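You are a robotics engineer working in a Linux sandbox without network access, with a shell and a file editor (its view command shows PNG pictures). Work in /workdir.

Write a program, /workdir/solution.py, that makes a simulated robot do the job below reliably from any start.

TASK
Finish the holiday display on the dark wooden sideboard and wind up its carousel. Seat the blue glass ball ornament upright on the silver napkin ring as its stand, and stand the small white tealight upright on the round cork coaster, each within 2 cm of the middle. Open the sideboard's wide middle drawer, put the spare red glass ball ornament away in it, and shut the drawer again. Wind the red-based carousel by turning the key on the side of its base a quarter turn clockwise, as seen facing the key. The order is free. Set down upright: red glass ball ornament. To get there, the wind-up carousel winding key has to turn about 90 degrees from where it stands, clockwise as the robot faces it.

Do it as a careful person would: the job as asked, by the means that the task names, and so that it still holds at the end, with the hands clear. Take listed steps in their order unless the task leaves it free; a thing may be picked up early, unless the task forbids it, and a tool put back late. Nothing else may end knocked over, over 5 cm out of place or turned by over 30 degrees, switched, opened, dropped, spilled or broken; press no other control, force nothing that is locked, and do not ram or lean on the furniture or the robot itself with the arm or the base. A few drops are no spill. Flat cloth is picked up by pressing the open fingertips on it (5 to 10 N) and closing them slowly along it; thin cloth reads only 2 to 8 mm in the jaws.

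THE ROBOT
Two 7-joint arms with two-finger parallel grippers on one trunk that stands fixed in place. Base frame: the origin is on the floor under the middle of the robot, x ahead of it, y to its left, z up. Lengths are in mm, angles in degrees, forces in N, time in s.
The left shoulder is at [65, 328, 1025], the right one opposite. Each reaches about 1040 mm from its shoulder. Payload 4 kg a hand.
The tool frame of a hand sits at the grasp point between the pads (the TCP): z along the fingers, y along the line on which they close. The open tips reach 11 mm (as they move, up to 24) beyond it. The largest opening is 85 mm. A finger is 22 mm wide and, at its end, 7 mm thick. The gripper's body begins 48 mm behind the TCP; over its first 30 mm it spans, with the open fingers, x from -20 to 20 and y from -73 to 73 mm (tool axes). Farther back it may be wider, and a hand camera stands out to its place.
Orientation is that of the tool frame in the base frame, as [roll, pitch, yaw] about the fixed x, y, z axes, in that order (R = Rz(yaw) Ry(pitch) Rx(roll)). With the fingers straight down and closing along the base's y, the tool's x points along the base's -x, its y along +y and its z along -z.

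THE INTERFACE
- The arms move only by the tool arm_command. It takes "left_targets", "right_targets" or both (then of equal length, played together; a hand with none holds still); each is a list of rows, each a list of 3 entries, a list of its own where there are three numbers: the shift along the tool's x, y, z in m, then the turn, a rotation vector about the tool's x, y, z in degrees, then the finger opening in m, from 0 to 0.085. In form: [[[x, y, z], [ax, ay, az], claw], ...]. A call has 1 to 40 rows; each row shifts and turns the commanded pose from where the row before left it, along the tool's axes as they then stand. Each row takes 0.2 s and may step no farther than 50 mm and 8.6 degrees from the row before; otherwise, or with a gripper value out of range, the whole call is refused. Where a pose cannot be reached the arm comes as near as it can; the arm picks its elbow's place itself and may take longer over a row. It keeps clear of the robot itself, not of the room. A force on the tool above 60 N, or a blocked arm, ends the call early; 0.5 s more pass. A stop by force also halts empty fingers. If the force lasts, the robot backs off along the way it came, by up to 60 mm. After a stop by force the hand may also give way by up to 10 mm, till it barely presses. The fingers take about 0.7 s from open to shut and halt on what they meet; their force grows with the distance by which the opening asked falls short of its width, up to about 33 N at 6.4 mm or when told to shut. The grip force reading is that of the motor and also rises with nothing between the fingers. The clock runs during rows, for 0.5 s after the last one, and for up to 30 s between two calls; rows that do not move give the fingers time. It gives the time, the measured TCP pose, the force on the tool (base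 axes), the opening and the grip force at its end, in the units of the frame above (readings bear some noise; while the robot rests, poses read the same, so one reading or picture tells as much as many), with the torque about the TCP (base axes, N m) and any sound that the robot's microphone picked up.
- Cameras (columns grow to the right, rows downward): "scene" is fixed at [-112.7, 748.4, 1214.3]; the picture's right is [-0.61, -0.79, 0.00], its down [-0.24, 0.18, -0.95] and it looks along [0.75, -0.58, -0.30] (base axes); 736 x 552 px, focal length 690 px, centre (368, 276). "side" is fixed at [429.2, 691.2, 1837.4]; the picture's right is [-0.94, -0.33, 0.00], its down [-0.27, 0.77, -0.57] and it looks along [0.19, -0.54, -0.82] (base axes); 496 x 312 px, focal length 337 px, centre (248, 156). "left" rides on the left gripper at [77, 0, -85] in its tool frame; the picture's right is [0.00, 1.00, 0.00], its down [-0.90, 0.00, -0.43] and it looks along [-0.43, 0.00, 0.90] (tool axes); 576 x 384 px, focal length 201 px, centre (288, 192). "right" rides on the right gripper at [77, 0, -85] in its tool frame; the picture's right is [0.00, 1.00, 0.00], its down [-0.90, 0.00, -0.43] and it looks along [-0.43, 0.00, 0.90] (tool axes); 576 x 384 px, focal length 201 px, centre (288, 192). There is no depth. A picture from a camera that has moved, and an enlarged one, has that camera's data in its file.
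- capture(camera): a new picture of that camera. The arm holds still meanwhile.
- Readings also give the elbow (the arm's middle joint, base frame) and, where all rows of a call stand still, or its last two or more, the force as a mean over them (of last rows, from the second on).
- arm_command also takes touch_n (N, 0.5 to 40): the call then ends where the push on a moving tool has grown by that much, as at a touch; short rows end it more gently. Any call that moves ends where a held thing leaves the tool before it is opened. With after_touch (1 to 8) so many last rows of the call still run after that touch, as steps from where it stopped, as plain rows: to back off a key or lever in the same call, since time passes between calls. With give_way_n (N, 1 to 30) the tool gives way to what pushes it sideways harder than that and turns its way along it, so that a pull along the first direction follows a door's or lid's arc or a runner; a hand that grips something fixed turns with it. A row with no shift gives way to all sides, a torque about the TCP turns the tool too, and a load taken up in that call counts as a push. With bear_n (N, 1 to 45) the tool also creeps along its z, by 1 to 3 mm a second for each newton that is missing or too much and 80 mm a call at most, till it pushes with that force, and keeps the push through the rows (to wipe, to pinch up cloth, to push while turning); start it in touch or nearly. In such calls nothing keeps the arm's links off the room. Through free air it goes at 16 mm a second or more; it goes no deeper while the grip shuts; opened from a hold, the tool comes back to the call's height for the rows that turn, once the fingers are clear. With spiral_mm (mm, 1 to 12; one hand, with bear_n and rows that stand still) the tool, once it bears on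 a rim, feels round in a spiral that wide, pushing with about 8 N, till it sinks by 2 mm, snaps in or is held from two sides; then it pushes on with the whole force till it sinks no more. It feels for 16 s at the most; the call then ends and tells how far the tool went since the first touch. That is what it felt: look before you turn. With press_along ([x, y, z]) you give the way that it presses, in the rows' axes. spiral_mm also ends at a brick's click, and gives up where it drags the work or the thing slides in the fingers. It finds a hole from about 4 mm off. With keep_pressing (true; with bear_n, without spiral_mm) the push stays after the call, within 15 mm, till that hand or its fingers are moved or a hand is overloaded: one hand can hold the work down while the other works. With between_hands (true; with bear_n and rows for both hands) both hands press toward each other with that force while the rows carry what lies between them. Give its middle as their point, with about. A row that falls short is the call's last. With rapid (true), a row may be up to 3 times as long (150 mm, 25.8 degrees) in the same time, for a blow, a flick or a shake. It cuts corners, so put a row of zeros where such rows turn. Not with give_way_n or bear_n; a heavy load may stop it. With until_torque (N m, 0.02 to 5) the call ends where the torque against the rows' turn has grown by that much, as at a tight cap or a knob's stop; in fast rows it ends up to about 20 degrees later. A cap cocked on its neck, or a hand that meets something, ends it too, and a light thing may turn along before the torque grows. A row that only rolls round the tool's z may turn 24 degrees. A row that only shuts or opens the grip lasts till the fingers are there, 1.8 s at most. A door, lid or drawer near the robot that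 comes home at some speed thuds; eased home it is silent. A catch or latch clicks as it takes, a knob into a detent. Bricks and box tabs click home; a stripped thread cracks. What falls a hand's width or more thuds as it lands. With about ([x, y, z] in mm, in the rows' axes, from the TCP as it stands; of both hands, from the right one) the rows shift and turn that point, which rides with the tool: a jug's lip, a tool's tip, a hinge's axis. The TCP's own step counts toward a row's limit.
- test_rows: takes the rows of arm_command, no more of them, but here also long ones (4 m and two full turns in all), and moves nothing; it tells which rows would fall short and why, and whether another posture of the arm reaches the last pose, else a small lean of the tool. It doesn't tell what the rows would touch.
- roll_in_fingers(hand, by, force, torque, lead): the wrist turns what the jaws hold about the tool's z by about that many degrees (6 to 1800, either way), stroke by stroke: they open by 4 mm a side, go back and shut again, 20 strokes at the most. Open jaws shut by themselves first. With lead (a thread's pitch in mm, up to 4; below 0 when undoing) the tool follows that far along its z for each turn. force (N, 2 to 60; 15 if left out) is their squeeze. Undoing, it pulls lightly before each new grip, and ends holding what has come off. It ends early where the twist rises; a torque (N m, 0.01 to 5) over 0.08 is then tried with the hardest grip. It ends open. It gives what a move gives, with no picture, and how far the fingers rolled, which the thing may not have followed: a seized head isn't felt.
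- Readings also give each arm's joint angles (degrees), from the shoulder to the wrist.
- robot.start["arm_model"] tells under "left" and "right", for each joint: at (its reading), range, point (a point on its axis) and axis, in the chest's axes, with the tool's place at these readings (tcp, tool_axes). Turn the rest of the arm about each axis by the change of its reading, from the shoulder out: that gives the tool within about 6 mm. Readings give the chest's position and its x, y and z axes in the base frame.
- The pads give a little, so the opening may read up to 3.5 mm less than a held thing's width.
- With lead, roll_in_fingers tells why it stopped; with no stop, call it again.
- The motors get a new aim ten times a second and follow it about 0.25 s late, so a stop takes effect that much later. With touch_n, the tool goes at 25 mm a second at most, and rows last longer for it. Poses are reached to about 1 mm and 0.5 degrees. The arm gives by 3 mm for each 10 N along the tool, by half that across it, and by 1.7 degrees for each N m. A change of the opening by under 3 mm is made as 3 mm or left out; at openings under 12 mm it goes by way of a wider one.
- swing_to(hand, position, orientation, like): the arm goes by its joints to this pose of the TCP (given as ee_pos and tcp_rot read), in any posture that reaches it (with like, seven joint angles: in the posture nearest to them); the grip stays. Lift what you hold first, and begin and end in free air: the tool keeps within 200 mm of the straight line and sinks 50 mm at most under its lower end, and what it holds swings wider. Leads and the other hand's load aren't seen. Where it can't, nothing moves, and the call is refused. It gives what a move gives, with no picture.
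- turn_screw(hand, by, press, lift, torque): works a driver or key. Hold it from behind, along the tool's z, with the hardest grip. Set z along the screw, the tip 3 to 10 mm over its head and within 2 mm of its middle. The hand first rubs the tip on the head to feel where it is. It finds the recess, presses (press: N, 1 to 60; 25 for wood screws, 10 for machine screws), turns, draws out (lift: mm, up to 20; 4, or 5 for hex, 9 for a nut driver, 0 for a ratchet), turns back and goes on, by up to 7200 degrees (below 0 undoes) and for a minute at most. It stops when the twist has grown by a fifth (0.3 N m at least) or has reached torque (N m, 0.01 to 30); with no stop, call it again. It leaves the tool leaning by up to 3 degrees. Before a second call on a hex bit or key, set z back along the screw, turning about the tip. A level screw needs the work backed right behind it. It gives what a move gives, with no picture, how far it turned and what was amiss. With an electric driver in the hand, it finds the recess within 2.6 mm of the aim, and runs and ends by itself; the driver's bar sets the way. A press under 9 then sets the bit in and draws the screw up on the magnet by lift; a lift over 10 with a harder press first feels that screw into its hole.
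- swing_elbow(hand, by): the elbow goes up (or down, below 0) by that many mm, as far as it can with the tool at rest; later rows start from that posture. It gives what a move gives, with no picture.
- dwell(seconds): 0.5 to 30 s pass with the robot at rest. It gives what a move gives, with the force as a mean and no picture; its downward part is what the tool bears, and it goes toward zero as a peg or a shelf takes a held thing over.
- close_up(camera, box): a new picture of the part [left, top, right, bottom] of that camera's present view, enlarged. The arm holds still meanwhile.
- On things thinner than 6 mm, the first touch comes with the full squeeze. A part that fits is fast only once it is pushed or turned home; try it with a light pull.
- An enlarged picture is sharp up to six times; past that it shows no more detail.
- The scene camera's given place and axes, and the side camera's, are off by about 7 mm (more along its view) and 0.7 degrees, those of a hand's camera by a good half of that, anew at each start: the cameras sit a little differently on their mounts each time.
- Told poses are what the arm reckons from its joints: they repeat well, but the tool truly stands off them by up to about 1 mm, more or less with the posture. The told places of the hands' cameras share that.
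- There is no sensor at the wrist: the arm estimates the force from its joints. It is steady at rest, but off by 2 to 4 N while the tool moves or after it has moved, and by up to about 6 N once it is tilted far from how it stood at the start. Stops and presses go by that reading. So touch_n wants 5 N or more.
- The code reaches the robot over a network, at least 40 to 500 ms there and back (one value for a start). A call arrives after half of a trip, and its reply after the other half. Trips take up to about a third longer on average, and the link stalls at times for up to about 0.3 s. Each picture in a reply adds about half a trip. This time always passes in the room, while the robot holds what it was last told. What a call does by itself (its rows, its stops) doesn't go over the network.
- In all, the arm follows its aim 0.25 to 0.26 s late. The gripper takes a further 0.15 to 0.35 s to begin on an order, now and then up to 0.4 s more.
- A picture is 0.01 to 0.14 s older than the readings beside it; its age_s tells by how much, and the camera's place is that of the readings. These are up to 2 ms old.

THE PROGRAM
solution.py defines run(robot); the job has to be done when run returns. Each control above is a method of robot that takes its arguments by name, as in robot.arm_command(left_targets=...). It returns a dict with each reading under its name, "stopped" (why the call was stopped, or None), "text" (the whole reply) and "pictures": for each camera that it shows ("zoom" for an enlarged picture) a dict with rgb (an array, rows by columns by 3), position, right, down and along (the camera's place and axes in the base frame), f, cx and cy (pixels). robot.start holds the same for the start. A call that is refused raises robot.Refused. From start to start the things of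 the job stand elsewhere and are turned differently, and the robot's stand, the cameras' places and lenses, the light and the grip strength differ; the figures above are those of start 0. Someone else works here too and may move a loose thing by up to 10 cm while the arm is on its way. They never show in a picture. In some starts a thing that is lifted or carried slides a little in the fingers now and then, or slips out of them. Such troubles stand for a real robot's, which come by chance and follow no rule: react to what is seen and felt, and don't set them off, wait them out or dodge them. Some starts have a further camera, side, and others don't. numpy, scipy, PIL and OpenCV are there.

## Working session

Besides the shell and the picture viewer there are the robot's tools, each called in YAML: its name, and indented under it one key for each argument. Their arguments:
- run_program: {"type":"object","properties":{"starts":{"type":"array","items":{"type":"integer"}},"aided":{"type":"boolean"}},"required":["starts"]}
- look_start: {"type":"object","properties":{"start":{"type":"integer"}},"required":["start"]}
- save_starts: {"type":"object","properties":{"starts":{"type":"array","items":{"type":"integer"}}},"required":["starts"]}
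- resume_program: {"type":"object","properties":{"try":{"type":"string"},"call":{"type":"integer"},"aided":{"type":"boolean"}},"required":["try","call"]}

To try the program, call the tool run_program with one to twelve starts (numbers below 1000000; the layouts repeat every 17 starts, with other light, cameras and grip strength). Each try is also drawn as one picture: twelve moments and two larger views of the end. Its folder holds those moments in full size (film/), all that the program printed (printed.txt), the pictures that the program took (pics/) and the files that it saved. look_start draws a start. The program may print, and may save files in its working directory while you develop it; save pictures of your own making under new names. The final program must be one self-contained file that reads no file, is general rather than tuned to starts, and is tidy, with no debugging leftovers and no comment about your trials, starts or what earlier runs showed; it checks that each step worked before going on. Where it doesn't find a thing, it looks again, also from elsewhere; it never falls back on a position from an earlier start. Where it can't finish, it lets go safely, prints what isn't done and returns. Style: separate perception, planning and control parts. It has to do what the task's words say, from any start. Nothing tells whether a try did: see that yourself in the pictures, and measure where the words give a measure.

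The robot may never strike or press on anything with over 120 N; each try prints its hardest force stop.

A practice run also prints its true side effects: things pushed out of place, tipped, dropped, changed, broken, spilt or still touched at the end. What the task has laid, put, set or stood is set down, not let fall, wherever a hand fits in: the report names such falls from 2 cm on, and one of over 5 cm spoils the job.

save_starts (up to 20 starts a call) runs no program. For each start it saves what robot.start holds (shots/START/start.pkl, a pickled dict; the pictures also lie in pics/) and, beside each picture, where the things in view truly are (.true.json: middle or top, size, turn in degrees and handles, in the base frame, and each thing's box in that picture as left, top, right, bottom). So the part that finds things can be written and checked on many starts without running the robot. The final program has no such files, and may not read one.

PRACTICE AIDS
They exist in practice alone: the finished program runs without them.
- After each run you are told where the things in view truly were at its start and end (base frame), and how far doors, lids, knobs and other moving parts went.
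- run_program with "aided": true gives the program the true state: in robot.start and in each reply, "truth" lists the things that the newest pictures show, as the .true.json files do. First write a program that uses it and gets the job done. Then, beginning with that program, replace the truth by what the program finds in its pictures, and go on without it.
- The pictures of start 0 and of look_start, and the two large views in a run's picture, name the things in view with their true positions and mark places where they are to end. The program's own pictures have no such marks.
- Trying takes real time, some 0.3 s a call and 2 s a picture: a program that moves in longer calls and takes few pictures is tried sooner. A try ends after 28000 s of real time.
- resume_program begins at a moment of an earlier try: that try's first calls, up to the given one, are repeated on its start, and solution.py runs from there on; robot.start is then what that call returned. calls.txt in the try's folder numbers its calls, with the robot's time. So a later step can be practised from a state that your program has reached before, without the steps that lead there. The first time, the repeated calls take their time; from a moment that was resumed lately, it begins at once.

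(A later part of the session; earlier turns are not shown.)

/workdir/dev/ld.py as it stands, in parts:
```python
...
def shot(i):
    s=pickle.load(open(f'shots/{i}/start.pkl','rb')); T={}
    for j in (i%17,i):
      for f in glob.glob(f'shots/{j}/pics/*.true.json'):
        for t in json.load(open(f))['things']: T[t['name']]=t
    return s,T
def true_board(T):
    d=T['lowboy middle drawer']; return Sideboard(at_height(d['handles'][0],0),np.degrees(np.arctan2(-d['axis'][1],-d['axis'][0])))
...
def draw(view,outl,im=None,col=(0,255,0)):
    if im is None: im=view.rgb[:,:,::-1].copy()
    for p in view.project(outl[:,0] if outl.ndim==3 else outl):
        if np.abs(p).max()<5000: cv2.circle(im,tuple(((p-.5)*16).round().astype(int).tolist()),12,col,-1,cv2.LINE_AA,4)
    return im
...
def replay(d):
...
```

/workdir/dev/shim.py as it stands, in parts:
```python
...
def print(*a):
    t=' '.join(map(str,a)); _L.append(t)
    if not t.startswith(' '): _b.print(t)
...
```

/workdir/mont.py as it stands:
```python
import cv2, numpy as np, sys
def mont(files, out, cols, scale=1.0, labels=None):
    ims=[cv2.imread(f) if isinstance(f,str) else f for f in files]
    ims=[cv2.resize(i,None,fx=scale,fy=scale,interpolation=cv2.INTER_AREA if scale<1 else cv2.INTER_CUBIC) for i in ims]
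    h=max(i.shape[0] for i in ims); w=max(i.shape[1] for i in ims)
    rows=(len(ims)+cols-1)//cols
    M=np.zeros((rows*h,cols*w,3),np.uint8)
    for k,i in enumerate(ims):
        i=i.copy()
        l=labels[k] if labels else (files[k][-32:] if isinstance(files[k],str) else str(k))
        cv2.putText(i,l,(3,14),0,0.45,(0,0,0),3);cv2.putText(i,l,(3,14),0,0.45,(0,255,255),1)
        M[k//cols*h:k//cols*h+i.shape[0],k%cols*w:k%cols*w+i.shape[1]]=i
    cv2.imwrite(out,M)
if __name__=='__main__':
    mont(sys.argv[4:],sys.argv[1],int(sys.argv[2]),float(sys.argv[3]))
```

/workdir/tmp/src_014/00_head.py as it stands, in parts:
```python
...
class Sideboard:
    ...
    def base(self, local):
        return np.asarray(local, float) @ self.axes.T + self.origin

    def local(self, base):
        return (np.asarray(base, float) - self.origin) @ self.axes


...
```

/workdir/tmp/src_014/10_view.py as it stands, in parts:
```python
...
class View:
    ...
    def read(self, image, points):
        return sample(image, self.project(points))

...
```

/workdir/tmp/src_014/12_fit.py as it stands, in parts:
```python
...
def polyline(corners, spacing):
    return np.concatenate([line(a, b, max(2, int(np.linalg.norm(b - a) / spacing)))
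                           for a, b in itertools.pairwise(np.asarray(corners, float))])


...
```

```bash
cd /workdir && cat src/40_job.py
```

```text
# ======================================================================================
# The job
# ======================================================================================

SURE = 0.36                  # least score of a sighting in a close-up
DRAWER_TRAVEL = 240.0
QUARTER_TURN, KEY_LEEWAY = 90.0, 10.0
ATTEMPTS = 4
# Where to look over the top: how far left of the robot, and turned by how much
LOOKOUTS = ((190, 0), (0, -25), (380, 25), (190, 45), (190, -45), (-200, 0), (620, 0))


class Worker:
    """Moves the arms about, looks for things and handles them."""

    def __init__(self, robot):
        self.robot = robot
        self.arms = {side: Arm(robot, side) for side in ("left", "right")}
        self.scene = Scene(self._find_sideboard())
        self.planner = Planner(self.scene, self.arms)
        self.on_top = list(KINDS)

    # ---- getting about

    def _travel(self, plan):
        """Swing an arm to the start of a plan; where the robot refuses a swing, go another way."""
        arm, refused = self.arms[plan.side], []
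        while np.linalg.norm(arm.pose.p - plan.poses[0].p) > 2 or np.abs(arm.joints - plan.posture).max() > 10:
            route = self.planner.route(arm, plan.posture, refused)
            try:
                for posture in route:
                    arm.swing(posture, plan.poses[0] if posture is route[-1] else None)
                break
            except Refused:
                refused.append(np.r_[arm.joints, posture])
                if len(refused) == ATTEMPTS:
                    raise
        if not arm.load:
            arm.grip(plan.gap)

    def rest(self, but=None):
        for side, arm in self.arms.items():
            if side != but and not arm.resting:
                self._travel(self.planner.rest(side))
                arm.resting = True
                if not arm.mount_error.any():
                    arm.calibrate()

    def begin(self, plans):
        """Bring an arm to the start of the first of some plans that it can follow."""
        trouble = Failed("no hand can get there")
        for plan in plans:
            self.rest(but=plan.side)
            try:
                self._travel(plan)
            except Failed as failure:
                trouble = failure
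                continue
            if self.arms[plan.side].can_follow(plan.poses[1:]):
                return self.arms[plan.side], plan.poses
        raise trouble

    def face(self, target, radius, aside, slope, distance):
        return self.begin(self.planner.views(target, radius, self.scene.board.yaw + aside, slope, distance))[0]

    # ---- looking

    def _find_sideboard(self):
        views = [View(self.robot.start["pictures"][name]) for name in ("scene", "left", "right")]
        board, score = find_sideboard(views)
        for arm in self.arms.values():
            if score < 1.0:
                arm.move([Pose(arm.pose.p + 40 * UP, turn([0, -1, 0], 20) @ arm.pose.R)])
                views += [arm.look(), View(self.robot.capture(camera="scene")["pictures"]["scene"])]
                board, score = find_sideboard(views)
        if score < 1.0:
            raise Failed("the sideboard was not found")
        return board

    def recognise(self, arm, kind, near, reach=10.0, anew=False):
        """Check in a close-up that a thing is near a place, and note where exactly it is."""
        if not arm.faces(near):
            return False
        view = arm.look(near, 1.5 * kind.radius + 25, at_load=kind is arm.load)
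        seen = sight(view, kind, near, reach)
        if seen.score * (looks_like(view, kind, seen.place) if anew else 1) < SURE:
            return False
        self.scene.places[kind] = seen.place
        self.scene.axes[kind] = find_axis(view, seen.place) if kind.ball else UP
        return True

    def still_there(self, arm, kind):
        return kind in self.scene.places and self.recognise(arm, kind, self.scene.places[kind])

    def _lookouts(self):
        board = self.scene.board
        for left, aside in LOOKOUTS:
            y = np.clip(board.local(np.zeros(3))[1] + left, -450, 450)
            try:
                yield self.face(board.base([190, y, TOP]), 200, aside, 60, 420), y
            except Failed:
                continue

    def _top_grid(self, y, reach, step=SEARCH_STEP):
        return self.scene.board.base(lattice(np.arange(4, 360, step), y + span(reach, step), [TOP])[:, :, 0])

    def find_anew(self, arm, kind, views, grid):
        """Search some views for a thing among a grid of places, and check the likeliest in close-ups."""
        ring = self.scene.places.get(RING) if kind is TEALIGHT else None
        found = [seen for view in views for seen in search(view, kind, grid + kind.level * UP)
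                 if ring is None or flat_distance(seen.place, ring) > RING.radius]
        found.sort(key=lambda seen: -seen.score)
        return any(self.recognise(arm, kind, self.scene.resting_place(kind, seen.place), anew=True)
                   for seen in found[:3])

    def survey(self, needed):
        """Bring the places of the things on the top up to date; look on until the needed ones are seen."""
        scene, seen = self.scene, set()

        def missing():
            for kind in self.on_top:
                covered = kind is RING and BLUE in seen and scene.places[BLUE][2] > TOP + BLUE.level + SEAT[RING] - 1
                if not (kind in seen or kind is arm.load or covered):
                    yield kind

        for arm, y in self._lookouts():
            seen.update(kind for kind in missing() if self.still_there(arm, kind))
            tiles = [arm.look(scene.board.base([160, y + side, TOP]), 165) for side in (-140, 140) if any(missing())]
            seen.update(kind for kind in missing() if self.find_anew(arm, kind, tiles, self._top_grid(y, 380)))
            scene.sort_out_clutter()
            if set(needed).isdisjoint(missing()):
                return
        raise Failed("not found: " + ", ".join(kind.name for kind in needed if kind not in seen))

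    def map_top(self):
        """Find the carousel, and all else that is in the way on the top."""
        for arm, y in self._lookouts():
            view = arm.look()
            rough = sight_carousel(view, self._top_grid(y, 480, 5).reshape(-1, 3), 5)
            near = rough.place + lattice(span(30, 1.5), span(30, 1.5), [0]).reshape(-1, 3)
            seen = sight_carousel(arm.look(rough.place, 130), near, 1.5)
            if self.scene.clutter is None:
                arm.move([arm.pose.shifted(self.scene.board.axes @ [-25, 40, 0])])
                self.scene.clutter = find_clutter(self.scene.board, view, arm.look())
            if seen.score > SURE:
                self.scene.carousel = seen.place
                break
        self.scene.sort_out_clutter()

    def find_key(self):
        if self.scene.carousel is None:
            self.map_top()
        if self.scene.carousel is None:
            raise Failed("the carousel was not found")
        guess = Key(self.scene.carousel, self.scene.board.yaw, 0)
        for aside in (0, -35, 35):
            view = self.face(guess.point(95), 55, aside, 45, 200).look(guess.point(95), 55)
            key, match = fit_key(view, guess, 22, np.arange(-135, 225, 4))
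            if match > 0.35:
                self.scene.carousel = key.carousel
                return key
        raise Failed("the carousel's key was not found")

    def find_pull(self, reach):
        target = self.scene.board.base(PULL + [10 - self.scene.opening, 0, 5])
        for aside in (0, -35, 35):
            view = self.face(target, 60, aside, 38, 210).look(target, 45 + reach)
            seen = find_pull(view, self.scene.board, self.scene.opening, reach)
            if seen.score > SURE:
                return seen.place
        raise Failed("the drawer's pull was not found")

    def measure_opening(self):
        self.scene.opening = -self.scene.board.local(self.find_pull(20))[0]
        return self.scene.opening

    def look_into_drawer(self):
        """Spots that have room for an ornament, and whether the red one is already in there."""
        board, opening = self.scene.board, self.scene.opening
        target = board.base([-0.45 * opening, 0, DRAWER_FLOOR])
        arm = self.face(target, 90, 0, 85, 400)
        view = arm.look(target, 210)
        floor = lattice(np.arange(-opening, 0, SEARCH_STEP), span(DRAWER_HALF_WIDTH, SEARCH_STEP), [DRAWER_FLOOR])
        inside = RED in self.scene.places and self.scene.ground(self.scene.places[RED]) < TOP
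        return (find_bare_floor(view, board, opening),
                inside and self.still_there(arm, RED) or self.find_anew(arm, RED, [view], board.base(floor[:, :, 0])))

    # ---- handling

    def slide_drawer(self, opening):
        arm, (_, ready, grip, *_) = self.begin(self.planner.pulls(opening))
        inward = self.scene.board.axes[:, 0]
        arm.move([ready], 22.0)
        try:
            arm.feel([grip], 3.0, touch_n=6)
            arm.grip(0.0)
            if not arm.holds:
                raise Failed("the fingers missed the drawer's pull")
            shut_at = arm.pose.p + self.scene.opening * inward
            for aim, shift, force in ((opening, 5.0, 30),) if opening else ((12, 5.0, 30), (-4, 1.2, 12)):
                arm.feel([arm.pose.shifted((self.scene.opening - aim) * inward)], shift, touch_n=force, give_way_n=10)
                self.scene.opening = (shut_at - arm.pose.p) @ inward
        finally:
            arm.grip(PULL_GAP)
            arm.feel(way_off_pull(arm.pose, self.scene.board, self.scene.opening), 18.0)

    def push_key(self, key, goal):
        """Push the knob most of the way round, then look and push by turns."""
        arm, (_, first, _) = self.begin(self.planner.key_pushes(key, goal))
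        pushed = goal - 14
        way = [key_pose(key, first.R, angle) for angle in np.linspace(min(key.angle, pushed) - 18, pushed, 20)]
        arm.move([way[0].shifted(30 * UP)])
        try:
            arm.move(way, 4.0, touch_n=20)
            for expected in (pushed, goal, goal, goal):
                seen, match = fit_key(arm.look(key.point(95), 55), key, 4, goal + span(60, 3))
                short = goal - (seen.angle if match > 0.45 else expected)
                if -10 < short < 2:
                    break
                pushed += short + 2
                aim = min(pushed, goal + 25) if short > 0 else goal
                arm.move([key_pose(key, first.R, aim, back=short < 0)], 1.5, touch_n=20)
        finally:
            between = key_pose(key, first.R, goal).shifted(12 * first.R[:, 1]).at_height(arm.pose.p[2])
            arm.move([between, between.shifted(45 * UP), between.shifted(45 * UP).backed(40)], 10.0)

    def pick_up(self, arm, kind, R):
        """Come down on a thing in stages, seeing at each that it is still there, and grip it."""
        for height in (None, kind.height, kind.height / 2, 0):
            if height is not None:
                arm.move([grasp_pose(kind, self.scene.places[kind], R).shifted(height * UP)], 5.0, touch_n=8)
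            if not self.still_there(arm, kind):
                raise Failed(f"the {kind.name} is no longer where it was seen")
        arm.grip(2 * kind.radius - 4)
        if arm.squeeze < 7:
            arm.grip(arm.gap - 3)
        if not arm.holds:
            raise Failed(f"the fingers closed without the {kind.name}")
        arm.load = kind

    def carry(self, arm, end):
        arm.move(self.planner.carry(arm.load, arm.pose, end), 14.0)
        if not arm.holds:
            raise Failed(f"the {arm.load.name} has left the fingers")

    def approach(self, arm, stand, put):
        """Carry a thing up to its stand, and follow that if it has been moved. Gives the hand's axes."""
        for _ in range(ATTEMPTS):
            self.carry(arm, self.planner.peek(arm, stand, put.shifted(LIFT * UP)))
            if self.still_there(arm, stand):
                return put.R
            self.survey([stand])
            _, (_, put, _) = self.begin(self.planner.deliveries(arm.load, stand, put.R))
        raise Failed(f"the {stand.name} is no longer where it was seen")

    def lower(self, arm):
        """Lower a held thing until it is felt to stand: it meets something twice at one height."""
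        kind, pose = arm.load, arm.pose
        lowest = grasp_pose(kind, (self.scene.ground(pose.p) + kind.level - 5) * UP, pose.R).p[2]
        for _ in range(ATTEMPTS):
            before = arm.pose.p[2]
            if arm.feel([pose.at_height(max(lowest, before - 45))], 1.4, touch_n=5) or before - arm.pose.p[2] < 2.5:
                break

    def set_down(self, arm, goal, R, tilt):
        """Set a held thing on a place at a tilt, allowing for how it is seen to sit in the fingers."""
        kind, pose = arm.load, grasp_pose(arm.load, goal, R)
        self.carry(arm, pose.shifted(LIFT * UP))
        if self.recognise(arm, kind, goal + LIFT * UP, 14.0):
            held, axis = arm.pose.inverse(self.scene.places[kind]), self.scene.axes[kind]
            if abs(angle_between(axis, UP) - tilt) > 4:
                R = turn(unit(np.cross(axis, UP)), np.clip(angle_between(axis, UP) - tilt, -15, 15)) @ R
            if arm.can_follow([Pose(goal - R @ held + LIFT * UP, R)]):
                pose = Pose(goal - R @ held, R)
                arm.move([pose.shifted(LIFT * UP)])
        self.lower(arm)
        self.scene.places[kind] = goal if arm.pose.p[2] > pose.p[2] - 14 else self.scene.resting_place(kind, goal)

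    def let_go(self, arm, kind):
        arm.grip(open_gap(kind))
        arm.load = None
        above = arm.pose.at_height(max(TOP + kind.level + HOVER + 10, arm.pose.p[2] + 20))
        arm.move([above if arm.can_follow([above]) else arm.pose.backed(HOVER).at_height(above.p[2])])

    def handle(self, kind, plans, goals, stand=None):
        """Pick a thing up and set it down by one of some plans. If that fails on the way, put it back."""
        arm, (_, pick, _, _, put, _) = self.begin(plans)
        tilt = resting_tilt(angle_between(put.R @ pick.R.T @ self.scene.axes[kind], UP))
        try:
            self.pick_up(arm, kind, pick.R)
            R = self.approach(arm, stand, put) if stand else put.R
            goal = self.scene.seat(kind, stand) if stand else min(goals, key=lambda at: flat_distance(at, put.p))
            self.set_down(arm, goal, R, tilt)
        except Failed:
            if arm.load and arm.holds:
                with contextlib.suppress(Failed):
                    self.carry(arm, pick.shifted(LIFT * UP))
                self.lower(arm)
            raise
        finally:
            self.let_go(arm, kind)
        if not self.still_there(arm, kind):
            raise Failed(f"the {kind.name} is not seen where it was set down")
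        return goal

    def transfer(self, kind, goals, stand=None):
        """Stand a thing upright at one of some places."""
        for _ in range(ATTEMPTS):
            if resting_tilt(angle_between(self.scene.axes[kind], UP)) > 0:
                spots = self.planner.turning_spots(kind)
                self.handle(kind, self.planner.rightings(kind, spots), spots)
        goal = self.handle(kind, self.planner.transfers(kind, goals, stand), goals, stand)
        if not self.scene.stands_at(kind, goal):
            raise Failed(f"the {kind.name} does not stand upright where it should")


class Job:
    """The steps of the task. Each one checks its own result and may be tried again."""

    def __init__(self, robot):
        self.worker = Worker(robot)
        self.scene = self.worker.scene
        self.key_goal, self.wound = None, False

    def get_bearings(self):
        self.worker.rest()
        with contextlib.suppress(Failed):
            self.worker.survey(KINDS)
        self.worker.map_top()
        self.scene.board.origin = at_height(self.worker.find_pull(30), 0)

    def wind_carousel(self):
        if self.wound:
            return
        key = self.worker.find_key()
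        if self.key_goal is None:
            if not 60 < key.angle + QUARTER_TURN < 135:
                raise Failed("the key stands where a finger cannot push it round")
            self.key_goal = key.angle + QUARTER_TURN
        if abs(self.key_goal - key.angle) > KEY_LEEWAY:
            self.worker.push_key(key, self.key_goal)
            key = self.worker.find_key()
        if abs(self.key_goal - key.angle) > KEY_LEEWAY:
            raise Failed(f"the key is {abs(self.key_goal - key.angle):.0f} degrees off its quarter turn")
        self.wound = True

    def stow_red(self):
        if RED not in self.worker.on_top:
            return
        if self.scene.opening < DRAWER_TRAVEL - 30:
            self.worker.slide_drawer(DRAWER_TRAVEL)
            if self.worker.measure_opening() < DRAWER_TRAVEL - 30:
                raise Failed("the drawer did not open far enough")
        spots, inside = self.worker.look_into_drawer()
        if not len(spots):
            raise Failed("no room was seen in the drawer")
        if not inside:
            self.worker.survey([RED])
        middle = (FRONT + DRAWER_WALL - self.scene.opening) / 2
        ranks = np.abs(self.scene.board.local(spots)[:, 0] - middle) + flat_distance(spots, self.scene.places[RED]) / 8
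        self.worker.transfer(RED, list(spots[np.argsort(ranks)[:6]] + RED.level * UP))
        self.worker.on_top.remove(RED)
        del self.scene.places[RED]

    def shut_drawer(self):
        if self.scene.opening > 4:
            self.worker.slide_drawer(0)
        if self.worker.measure_opening() > 4:
            raise Failed(f"the drawer stands {self.scene.opening:.0f} mm open")

    def stand_on(self, kind, stand):
        self.worker.survey([kind, stand])
        if not self.scene.stands_at(kind, self.scene.seat(kind, stand)):
            self.worker.transfer(kind, [self.scene.seat(kind, stand)], stand)

    def do(self):
        """Go through the steps twice: the second round checks that all still holds, and makes up for
        what could not be done in the first. Gives the steps that are not done."""
        steps = {"wind the carousel": self.wind_carousel,
                 "put the red ornament into the drawer": self.stow_red,
                 "shut the drawer": self.shut_drawer,
                 "stand the tealight on the coaster": lambda: self.stand_on(TEALIGHT, COASTER),
                 "seat the blue ornament on the ring": lambda: self.stand_on(BLUE, RING)}
        undone = list(steps)
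        if attempt("find the way about the sideboard", self.get_bearings):
            for _ in range(2):
                undone = [name for name, step in steps.items() if not attempt(name, step)]
        return undone + ["take the hands clear"] * (not attempt("take the hands clear", self.worker.rest))


def attempt(name, step):
    for _ in range(ATTEMPTS):
        try:
            step()
            return True
        except Failed as failure:
            print(f"While trying to {name}: {failure}.")
    return False


def run(robot):
    try:
        undone = Job(robot).do()
    except Failed as failure:
        undone = [f"the whole job, as {failure}"]
    print("Not done: " + "; ".join(undone) + "." if undone else "The job is done.")
```

```bash
cd /workdir && cat dev/ed.py dev/ld.py dev/show.py dev/shim.py dev/t_plan.py dev/build.sh dev/x_fault.py; ls runs | tail -30
```

```text
def sub(p,a,b):
    s=open(p).read(); assert s.count(a)==1,(p,a,s.count(a)); open(p,'w').write(s.replace(a,b))
def between(p,a,b,new):
    s=open(p).read(); i=s.index(a); j=s.index(b,i) if b else len(s); open(p,'w').write(s[:i]+new+s[j:])
import glob, json, pickle, sys, time, os
sys.path.insert(0,'/workdir')
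exec(''.join(open(f).read() for f in sorted(glob.glob('/workdir/src/*.py'))))
from mont import mont
np.set_printoptions(precision=1,suppress=True,linewidth=170)
def shot(i):
    s=pickle.load(open(f'shots/{i}/start.pkl','rb')); T={}
    for j in (i%17,i):
      for f in glob.glob(f'shots/{j}/pics/*.true.json'):
        for t in json.load(open(f))['things']: T[t['name']]=t
    return s,T
def true_board(T):
    d=T['lowboy middle drawer']; return Sideboard(at_height(d['handles'][0],0),np.degrees(np.arctan2(-d['axis'][1],-d['axis'][0])))
SHOTS=sorted(int(os.path.basename(d)) for d in glob.glob('shots/*'))
def pic(f):
    f=f.replace('.png','');c=json.load(open(f+'.json')); c['rgb']=cv2.imread(f+'.png')[:,:,::-1].copy(); return c
def dataset():
    for d in sorted(glob.glob('runs/006_*'),key=lambda d:int(d.split('start')[1])):
        J=json.load(open(d+'/log.json')); fs=sorted(glob.glob(d+'/pics/*.png')); fs=[f for f in fs if '/000_' not in f]
        for e,f in zip(J['log'],fs): e['file']=f
        yield int(d.split('start')[1]),J['seen'],J['log']
def draw(view,outl,im=None,col=(0,255,0)):
    if im is None: im=view.rgb[:,:,::-1].copy()
    for p in view.project(outl[:,0] if outl.ndim==3 else outl):
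        if np.abs(p).max()<5000: cv2.circle(im,tuple(((p-.5)*16).round().astype(int).tolist()),12,col,-1,cv2.LINE_AA,4)
    return im
def calibrated():
    for i,S,L in dataset():
        for e in L:
            v=View(pic(e['file'])); P=Pose(*map(np.array,e['pose']))
            if e['tag']=='fingers': x,sc=find_mount_error(v,P,e['gap'])
            v.position+=P.R@x[:3]; v.axes=P.R@turn(x[3:],1)@P.R.T@v.axes; e['view']=v; e['P']=P
            if 'wide' in e['tag']: v.hidden[222:]=1
        yield i,S,L
NAMES={RED:'red glass ornament',BLUE:'blue glass ornament',TEALIGHT:'tealight',RING:'sterling napkin ring',COASTER:'coaster'}
def replay(d):
    S=pickle.load(open(d+'/log.pkl','rb'))
    fs=[f for f in sorted(glob.glob(d+'/pics/*.png'),key=lambda f:int(os.path.basename(f).split('_')[0])) if '/000_' not in f]
    fs=fs[len(fs)-len(S['views']):] if len(fs)>=len(S['views']) else fs[2:]
    for n,(e,f) in enumerate(zip(S['views'],fs),1):
        v=View(pic(f)); v.position,v.axes=e['position'],e['axes']; e['P']=Pose(*e['pose'])
        assert abs(v.f-e['f'])<1,(f,v.f,e['f'])
        v.hide_behind(spheres_at([e['P']],hand_spheres(e.get('realgap',e['gap']))))
        e['view'],e['file'],e['n']=v,f,n
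    return S
exec(open('dev/ld.py').read())
S=replay(sys.argv[1]); 
os.system(f'python3 mont.py tmp/a.png 3 0.8 '+' '.join(S['views'][int(n)-1]['file'] for n in sys.argv[2:]))

# ---------------- development shim
import json as _json, traceback as _tb, pickle as _pk
np.set_printoptions(precision=1,suppress=True,linewidth=200)
_N={RED:'red glass ornament',BLUE:'blue glass ornament',TEALIGHT:'tealight',RING:'sterling napkin ring',COASTER:'coaster'}
_S=dict(T={},views=[],t=0)
import builtins as _b
_L=[]
def print(*a):
    t=' '.join(map(str,a)); _L.append(t)
    if not t.startswith(' '): _b.print(t)
def _truth(r):
    t=r.get('truth')
    if t is not None and r.get('pictures'):
        if isinstance(t,dict): t=t['things']
        _S['T']={x['name']:x for x in t}
def _wrap(owner,name,after):
    f=getattr(owner,name) if not isinstance(owner,dict) else owner[name]
    def g(*a,**k):
        r=f(*a,**k); after(r,*a,**k); return r
    if isinstance(owner,dict): owner[name]=g
    else: setattr(owner,name,g)
def _call(r,arm,control,**k):
    _S['t']=r['time']
    if control in('capture','close_up'): _truth(r); return
    o={x:y for x,y in k.items() if x in('touch_n','give_way_n')}
    extra=f" dq {np.abs(arm.joints-k['like']).max():.0f}" if control=='swing_to' else f" rows {len(k[arm.side+'_targets'])} {o or ''}"
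    snd={x:y for x,y in r.items() if 'sound' in x and y}
    print(f"  {r['time']:.0f} {arm.side[0]} {control[:5]}{extra} p{arm.pose.p} q{arm.joints.round().astype(int)} F{arm._read('wrist_force')} g{arm._read('finger_gap')}/{arm.squeeze}",(r['stopped'] or '')[:110],snd or '')
    for x in snd: arm.reading[x]=None
_wrap(Arm,'_call',_call)
def _look(v,arm,*a,**k):
    _S['views'].append(dict(t=_S['t'],side=arm.side,position=v.position,axes=v.axes,f=v.f,centre=v.centre,pose=(arm.pose.p,arm.pose.R),gap=arm.gap,realgap=arm.opening,load=arm.load and arm.load.name,args=a,truth=_S['T'],by=[f.name for f in _tb.extract_stack()[-7:-2]]))
_wrap(Arm,'look',_look)
def _sight(r,view,kind,near,reach,*a):
    if _tb.extract_stack()[-3].name!='recognise': return
    t=_S['T'].get(_N[kind]); print(f"   #{len(_S['views'])} sight {kind.name} {r.place} s{r.score:.2f}", f"err{(r.place-t['centre'])[:2]} tilt {t['tilt']} foot {t['foot_top_z'][0]}" if t else '')
_wrap(globals(),'sight',_sight)
_wrap(globals(),'find_axis',lambda r,*a:print('     cap',None if r is None else f'{angle_between(r,UP):.0f}'))
def _tk():
    t=_S['T'].get('wind-up carousel winding key'); return (t['pivot'],t['now']) if t else ''
_wrap(globals(),'fit_key',lambda r,*a:print(f"   #{len(_S['views'])} key {r[0].point(70)} a{r[0].angle:.1f} s{r[1]:.2f}",_tk()))
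def _tp():
    t=_S['T'].get('lowboy middle drawer'); return (t['handles'],t['now']) if t else ''
_wrap(globals(),'find_pull',lambda r,*a:print(f"   #{len(_S['views'])} pull {r.place} s{r.score:.2f}",_tp()))
_wrap(globals(),'sight_carousel',lambda r,*a:print(f"   carousel {r.place} s{r.score:.2f}"))
_wrap(globals(),'find_mount_error',lambda r,*a:print(f"   mount {r[0]} s{r[1]:.2f}"))
_wrap(globals(),'find_sideboard',lambda r,*a:print(f"   board {r[0].origin} {r[0].yaw} s{r[1]:.2f}"))
_wrap(globals(),'find_bare_floor',lambda r,*a:print(f"   #{len(_S['views'])} bare {len(r)}"))
_wrap(globals(),'find_clutter',lambda r,*a:(_S.update(clutter=r),print(f"   clutter {len(r)}")))
for _n in('pulls','key_pushes','transfers','rightings','deliveries'):
    _wrap(Planner,_n,lambda r,*a,_n=_n,**k:print(' PLAN',_n,[(p.side[0],round(float(p.cost),1)) for p in r[:4]],*([r[0].poses[0].R[:,2]*100,r[0].poses[-1].R[:,2]*100] if r else [])))
_wrap(Arm,'can_follow',lambda r,*a:r or print('  CANNOT FOLLOW'))
_run=run
def run(robot):
    try: _run(robot)
    except Exception: print(_tb.format_exc())
    finally:
        with open('log.pkl','wb') as f: _pk.dump(_S,f)
        with open('log.txt','w') as f: f.write('\n'.join(_L)+'\n')
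from ld import *
class Fake:
    Refused=KeyError
    def __init__(s,start): s.start=start
def desc(pl,b):
    if not pl: return 'NONE'
    p=pl[0]; e=lambda P:(Rotation.from_matrix(b.axes.T@P.R@turn(UP,180)).as_euler('ZYZ',degrees=True)*[1,-1,1]+[0,180,0]).round().astype(int)
    return f"{p.side[0]} c{p.cost:.1f} {e(p.poses[0])}"+(f"{e(p.poses[-1])}" if len(p.poses)==6 else '')+f" q{p.posture.round().astype(int)}"
LIM=float(sys.argv[1])
for i in map(int,sys.argv[2:]):
    s,T=shot(i); b=true_board(T); r=Fake(s); arms={h:Arm(r,h) for h in('left','right')}
    sc=Scene(b); P=Planner(sc,arms); print('==',i,b.origin)
    def go(tag,f):
        t=time.time(); pl=f(); t=time.time()-t
        if not pl: print(tag,'NONE'); return
        p=pl[0]; a=arms[p.side]
        for o in arms.values():
            if o is not a and not o.resting and tag!='rest': go('rest',lambda:[P.rest(o.side)])
        t2=time.time()
        try: ro=P.route(a,p.posture)
        except Failed: ro=None
        t2=time.time()-t2
        q=a.limb.follow(p.posture,way_through(p.poses))
        if (tag in('key','open','shut','red','tea','blue') and (p.cost>LIM)) or ro is None or len(ro)>4: print(f'{tag:7s}',desc(pl,b),'route',None if ro is None else len(ro),'dq',round(np.abs(p.posture-a.joints).max()),'q6min',round(np.abs(q[:,5]).min()),f'{t:.1f}+{t2:.1f}s')
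        a.reading={**a.reading,p.side+'_joint angles':q[-1]}; a.resting=tag=='rest'; a.gap=p.gap
    go('rest',lambda:[P.rest('left')]); go('rest',lambda:[P.rest('right')])
    go('vpull',lambda:P.views(b.base(PULL),60,b.yaw,38,210))
    y=b.local(np.zeros(3))[1]+190
    over=lambda:go('over',lambda:P.views(b.base([190,y,TOP]),200,b.yaw,60,420))
    over()
    sc.places={k:at_height(T[n]['centre'],TOP+k.level) for k,n in NAMES.items()}; sc.carousel=b.base([135,-495,TOP]); sc.clutter=b.base(lattice([300.],span(500,10),np.arange(860,1000,10)).reshape(-1,3))
    key=Key(sc.carousel,b.yaw,0)
    go('vkey',lambda:P.views(key.point(95),55,b.yaw,45,200)); go('key',lambda:P.key_pushes(key,90))
    a=arms['right']; a.reading['right_joint angles']=a.limb.follow(a.joints,[a.limb.forward(a.joints)[0].shifted(z*UP) for z in(20,40,70)])[-1]
    go('open',lambda:P.pulls(240)); sc.opening=240
    go('vpull',lambda:P.views(b.base(PULL-[240,0,0]),60,b.yaw,38,210))
    go('vdraw',lambda:P.views(b.base([-108,0,723]),90,b.yaw,85,400)); over()
    go('red',lambda:P.transfers(RED,[b.base([x,y,723+29.5]) for x in(-90,-105) for y in(-160,-180)])); del sc.places[RED]
    go('shut',lambda:P.pulls(0)); sc.opening=0
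    go('tea',lambda:P.transfers(TEALIGHT,[at_height(sc.places[COASTER],TOP+21)],COASTER)); sc.places[TEALIGHT]=at_height(sc.places[COASTER],TOP+21)
    go('blue',lambda:P.transfers(BLUE,[at_height(sc.places[RING],TOP+55.5)],RING))
#!/bin/bash
cd /workdir
python3 - "$@" <<'P'
import glob,sys
s='\n\n\n'.join(open(f).read().strip('\n') for f in sorted(glob.glob('src/*.py')))+'\n'
for f in sys.argv[1:]: s+=open(f).read()
open('solution.py','w').write(s); compile(s,'s','exec'); print(s.count('\n'),'lines')
P

_r2=_run
def _run(robot):
    rng=np.random.default_rng(int(abs(robot.start['pictures']['scene']['position'][0]*100)))
    drops={k:rng.integers(0,2) if k is not RED else 0 for k in(RED,BLUE,TEALIGHT)}
    fake={RING:True,COASTER:True}
    carry=Worker.carry; play=Arm._play; state={}
    def _carry(self,arm,end):
        k=arm.load; state['drop']=drops[k]==0; drops[k]-=1
        return carry(self,arm,end)
    def _play(self,rows,**o):
        if state.pop('drop',False):
            n=int(rng.uniform(.15,.85)*len(rows)); print(f'INJECT drop {self.load.name} row {n}/{len(rows)}')
            rows=[r if i<n else [r[0],r[1],(2*self.load.radius+5)/1000] for i,r in enumerate(rows)]
            rows+=[[[0,0,0],[0,0,0],rows[-1][2]]]*3+[[[0,0,0],[0,0,0],self.gap/1000]]*3
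        return play(self,rows,**o)
    Worker.carry=_carry; Arm._play=_play
    def stand_on(self,kind,stand):
        self.worker.survey([kind,stand]); S=self.scene
        if fake[stand] and drops[kind]<0:
            fake[stand]=False; true=S.places[stand]
            c=np.array([true+rng.uniform(50,100)*heading(rng.uniform(0,360)) for _ in range(60)])
            ok=(S.room_at(c,but=stand)>stand.radius+15)&(np.abs(S.board.local(c)[:,0]-130)<80)
            S.places[stand]=c[ok][0]; print('INJECT fake',stand.name,c[ok][0]-true)
        if not S.stands_at(kind,S.seat(kind,stand)): self.worker.transfer(kind,[S.seat(kind,stand)],stand)
    Job.stand_on=stand_on
    Job.wind_carousel=lambda self:None
    _r2(robot)
012_start21
012_start22
012_start23
012_start24
012_start27
012_start29
012_start30
012_start31
012_start32
012_start33
013_start201
013_start202
013_start203
013_start204
013_start205
013_start206
013_start207
013_start208
013_start209
013_start210
013_start211
013_start213
014_start301
014_start302
014_start303
014_start305
014_start308
014_start310
014_start311
014_start315
```

```bash
cd /workdir && cat > dev/t_drawer.py <<'E'
exec(open('dev/ld.py').read())
ims=[]
for d in sys.argv[1:]:
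    S=replay(d); s,T=shot(int(d.split('start')[1])%17); b=true_board(T)
    n=0
    for e in S['views']:
        if ('look_into_drawer' in e['by'] and 'recognise' not in e['by']) and n<1:
            n+=1
            v=e['view']; t=e['truth'].get('lowboy middle drawer'); print(t); op=-b.local(t['handles'][0])[0]
            im=v.rgb[:,:,::-1].copy(); im=np.clip(im*1.6,0,255).astype(np.uint8)
            def rect(x0,x1,hw,z,col): draw(v,polyline(b.base([(x0,-hw,z),(x0,hw,z),(x1,hw,z),(x1,-hw,z),(x0,-hw,z)]),8),im,col)
            rect(15-op,34-op,235,828,(0,255,0)); rect(34-op,10,217,800,(0,255,255)); rect(46-op,10,205,800,(255,255,0)); rect(46-op,10,205,723,(255,0,255))
            ims.append(cv2.resize(im,None,fx=1.5,fy=1.5))
cv2.imwrite('tmp/a.png',np.vstack([np.hstack(ims[i:i+2]) for i in range(0,len(ims),2)]))
E
python3 dev/t_drawer.py runs/013_start201 runs/013_start204 runs/013_start213 runs/013_start208
```

```text
{'name': 'lowboy middle drawer', 'centre': [566.0, 325.0, 749.0], 'handles': [[399.0, 325.0, 754.0]], 'moves': 'slides', 'axis': [-1.0, 0.0, 0.0], 'now': 236.0, 'shut_open': [0.0, 320.0]}
{'name': 'lowboy middle drawer', 'centre': [613.0, 375.0, 749.0], 'handles': [[446.0, 375.0, 754.0]], 'moves': 'slides', 'axis': [-1.0, 0.0, 0.0], 'now': 239.0, 'shut_open': [0.0, 320.0]}
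{'name': 'lowboy middle drawer', 'centre': [697.0, -167.0, 749.0], 'handles': [[579.0, -49.0, 754.0]], 'moves': 'slides', 'axis': [-0.71, 0.71, 0.0], 'now': 240.8, 'shut_open': [0.0, 320.0]}
{'name': 'lowboy middle drawer', 'centre': [560.0, 275.0, 749.0], 'handles': [[394.0, 275.0, 754.0]], 'moves': 'slides', 'axis': [-1.0, 0.0, 0.0], 'now': 241.4, 'shut_open': [0.0, 320.0]}
```

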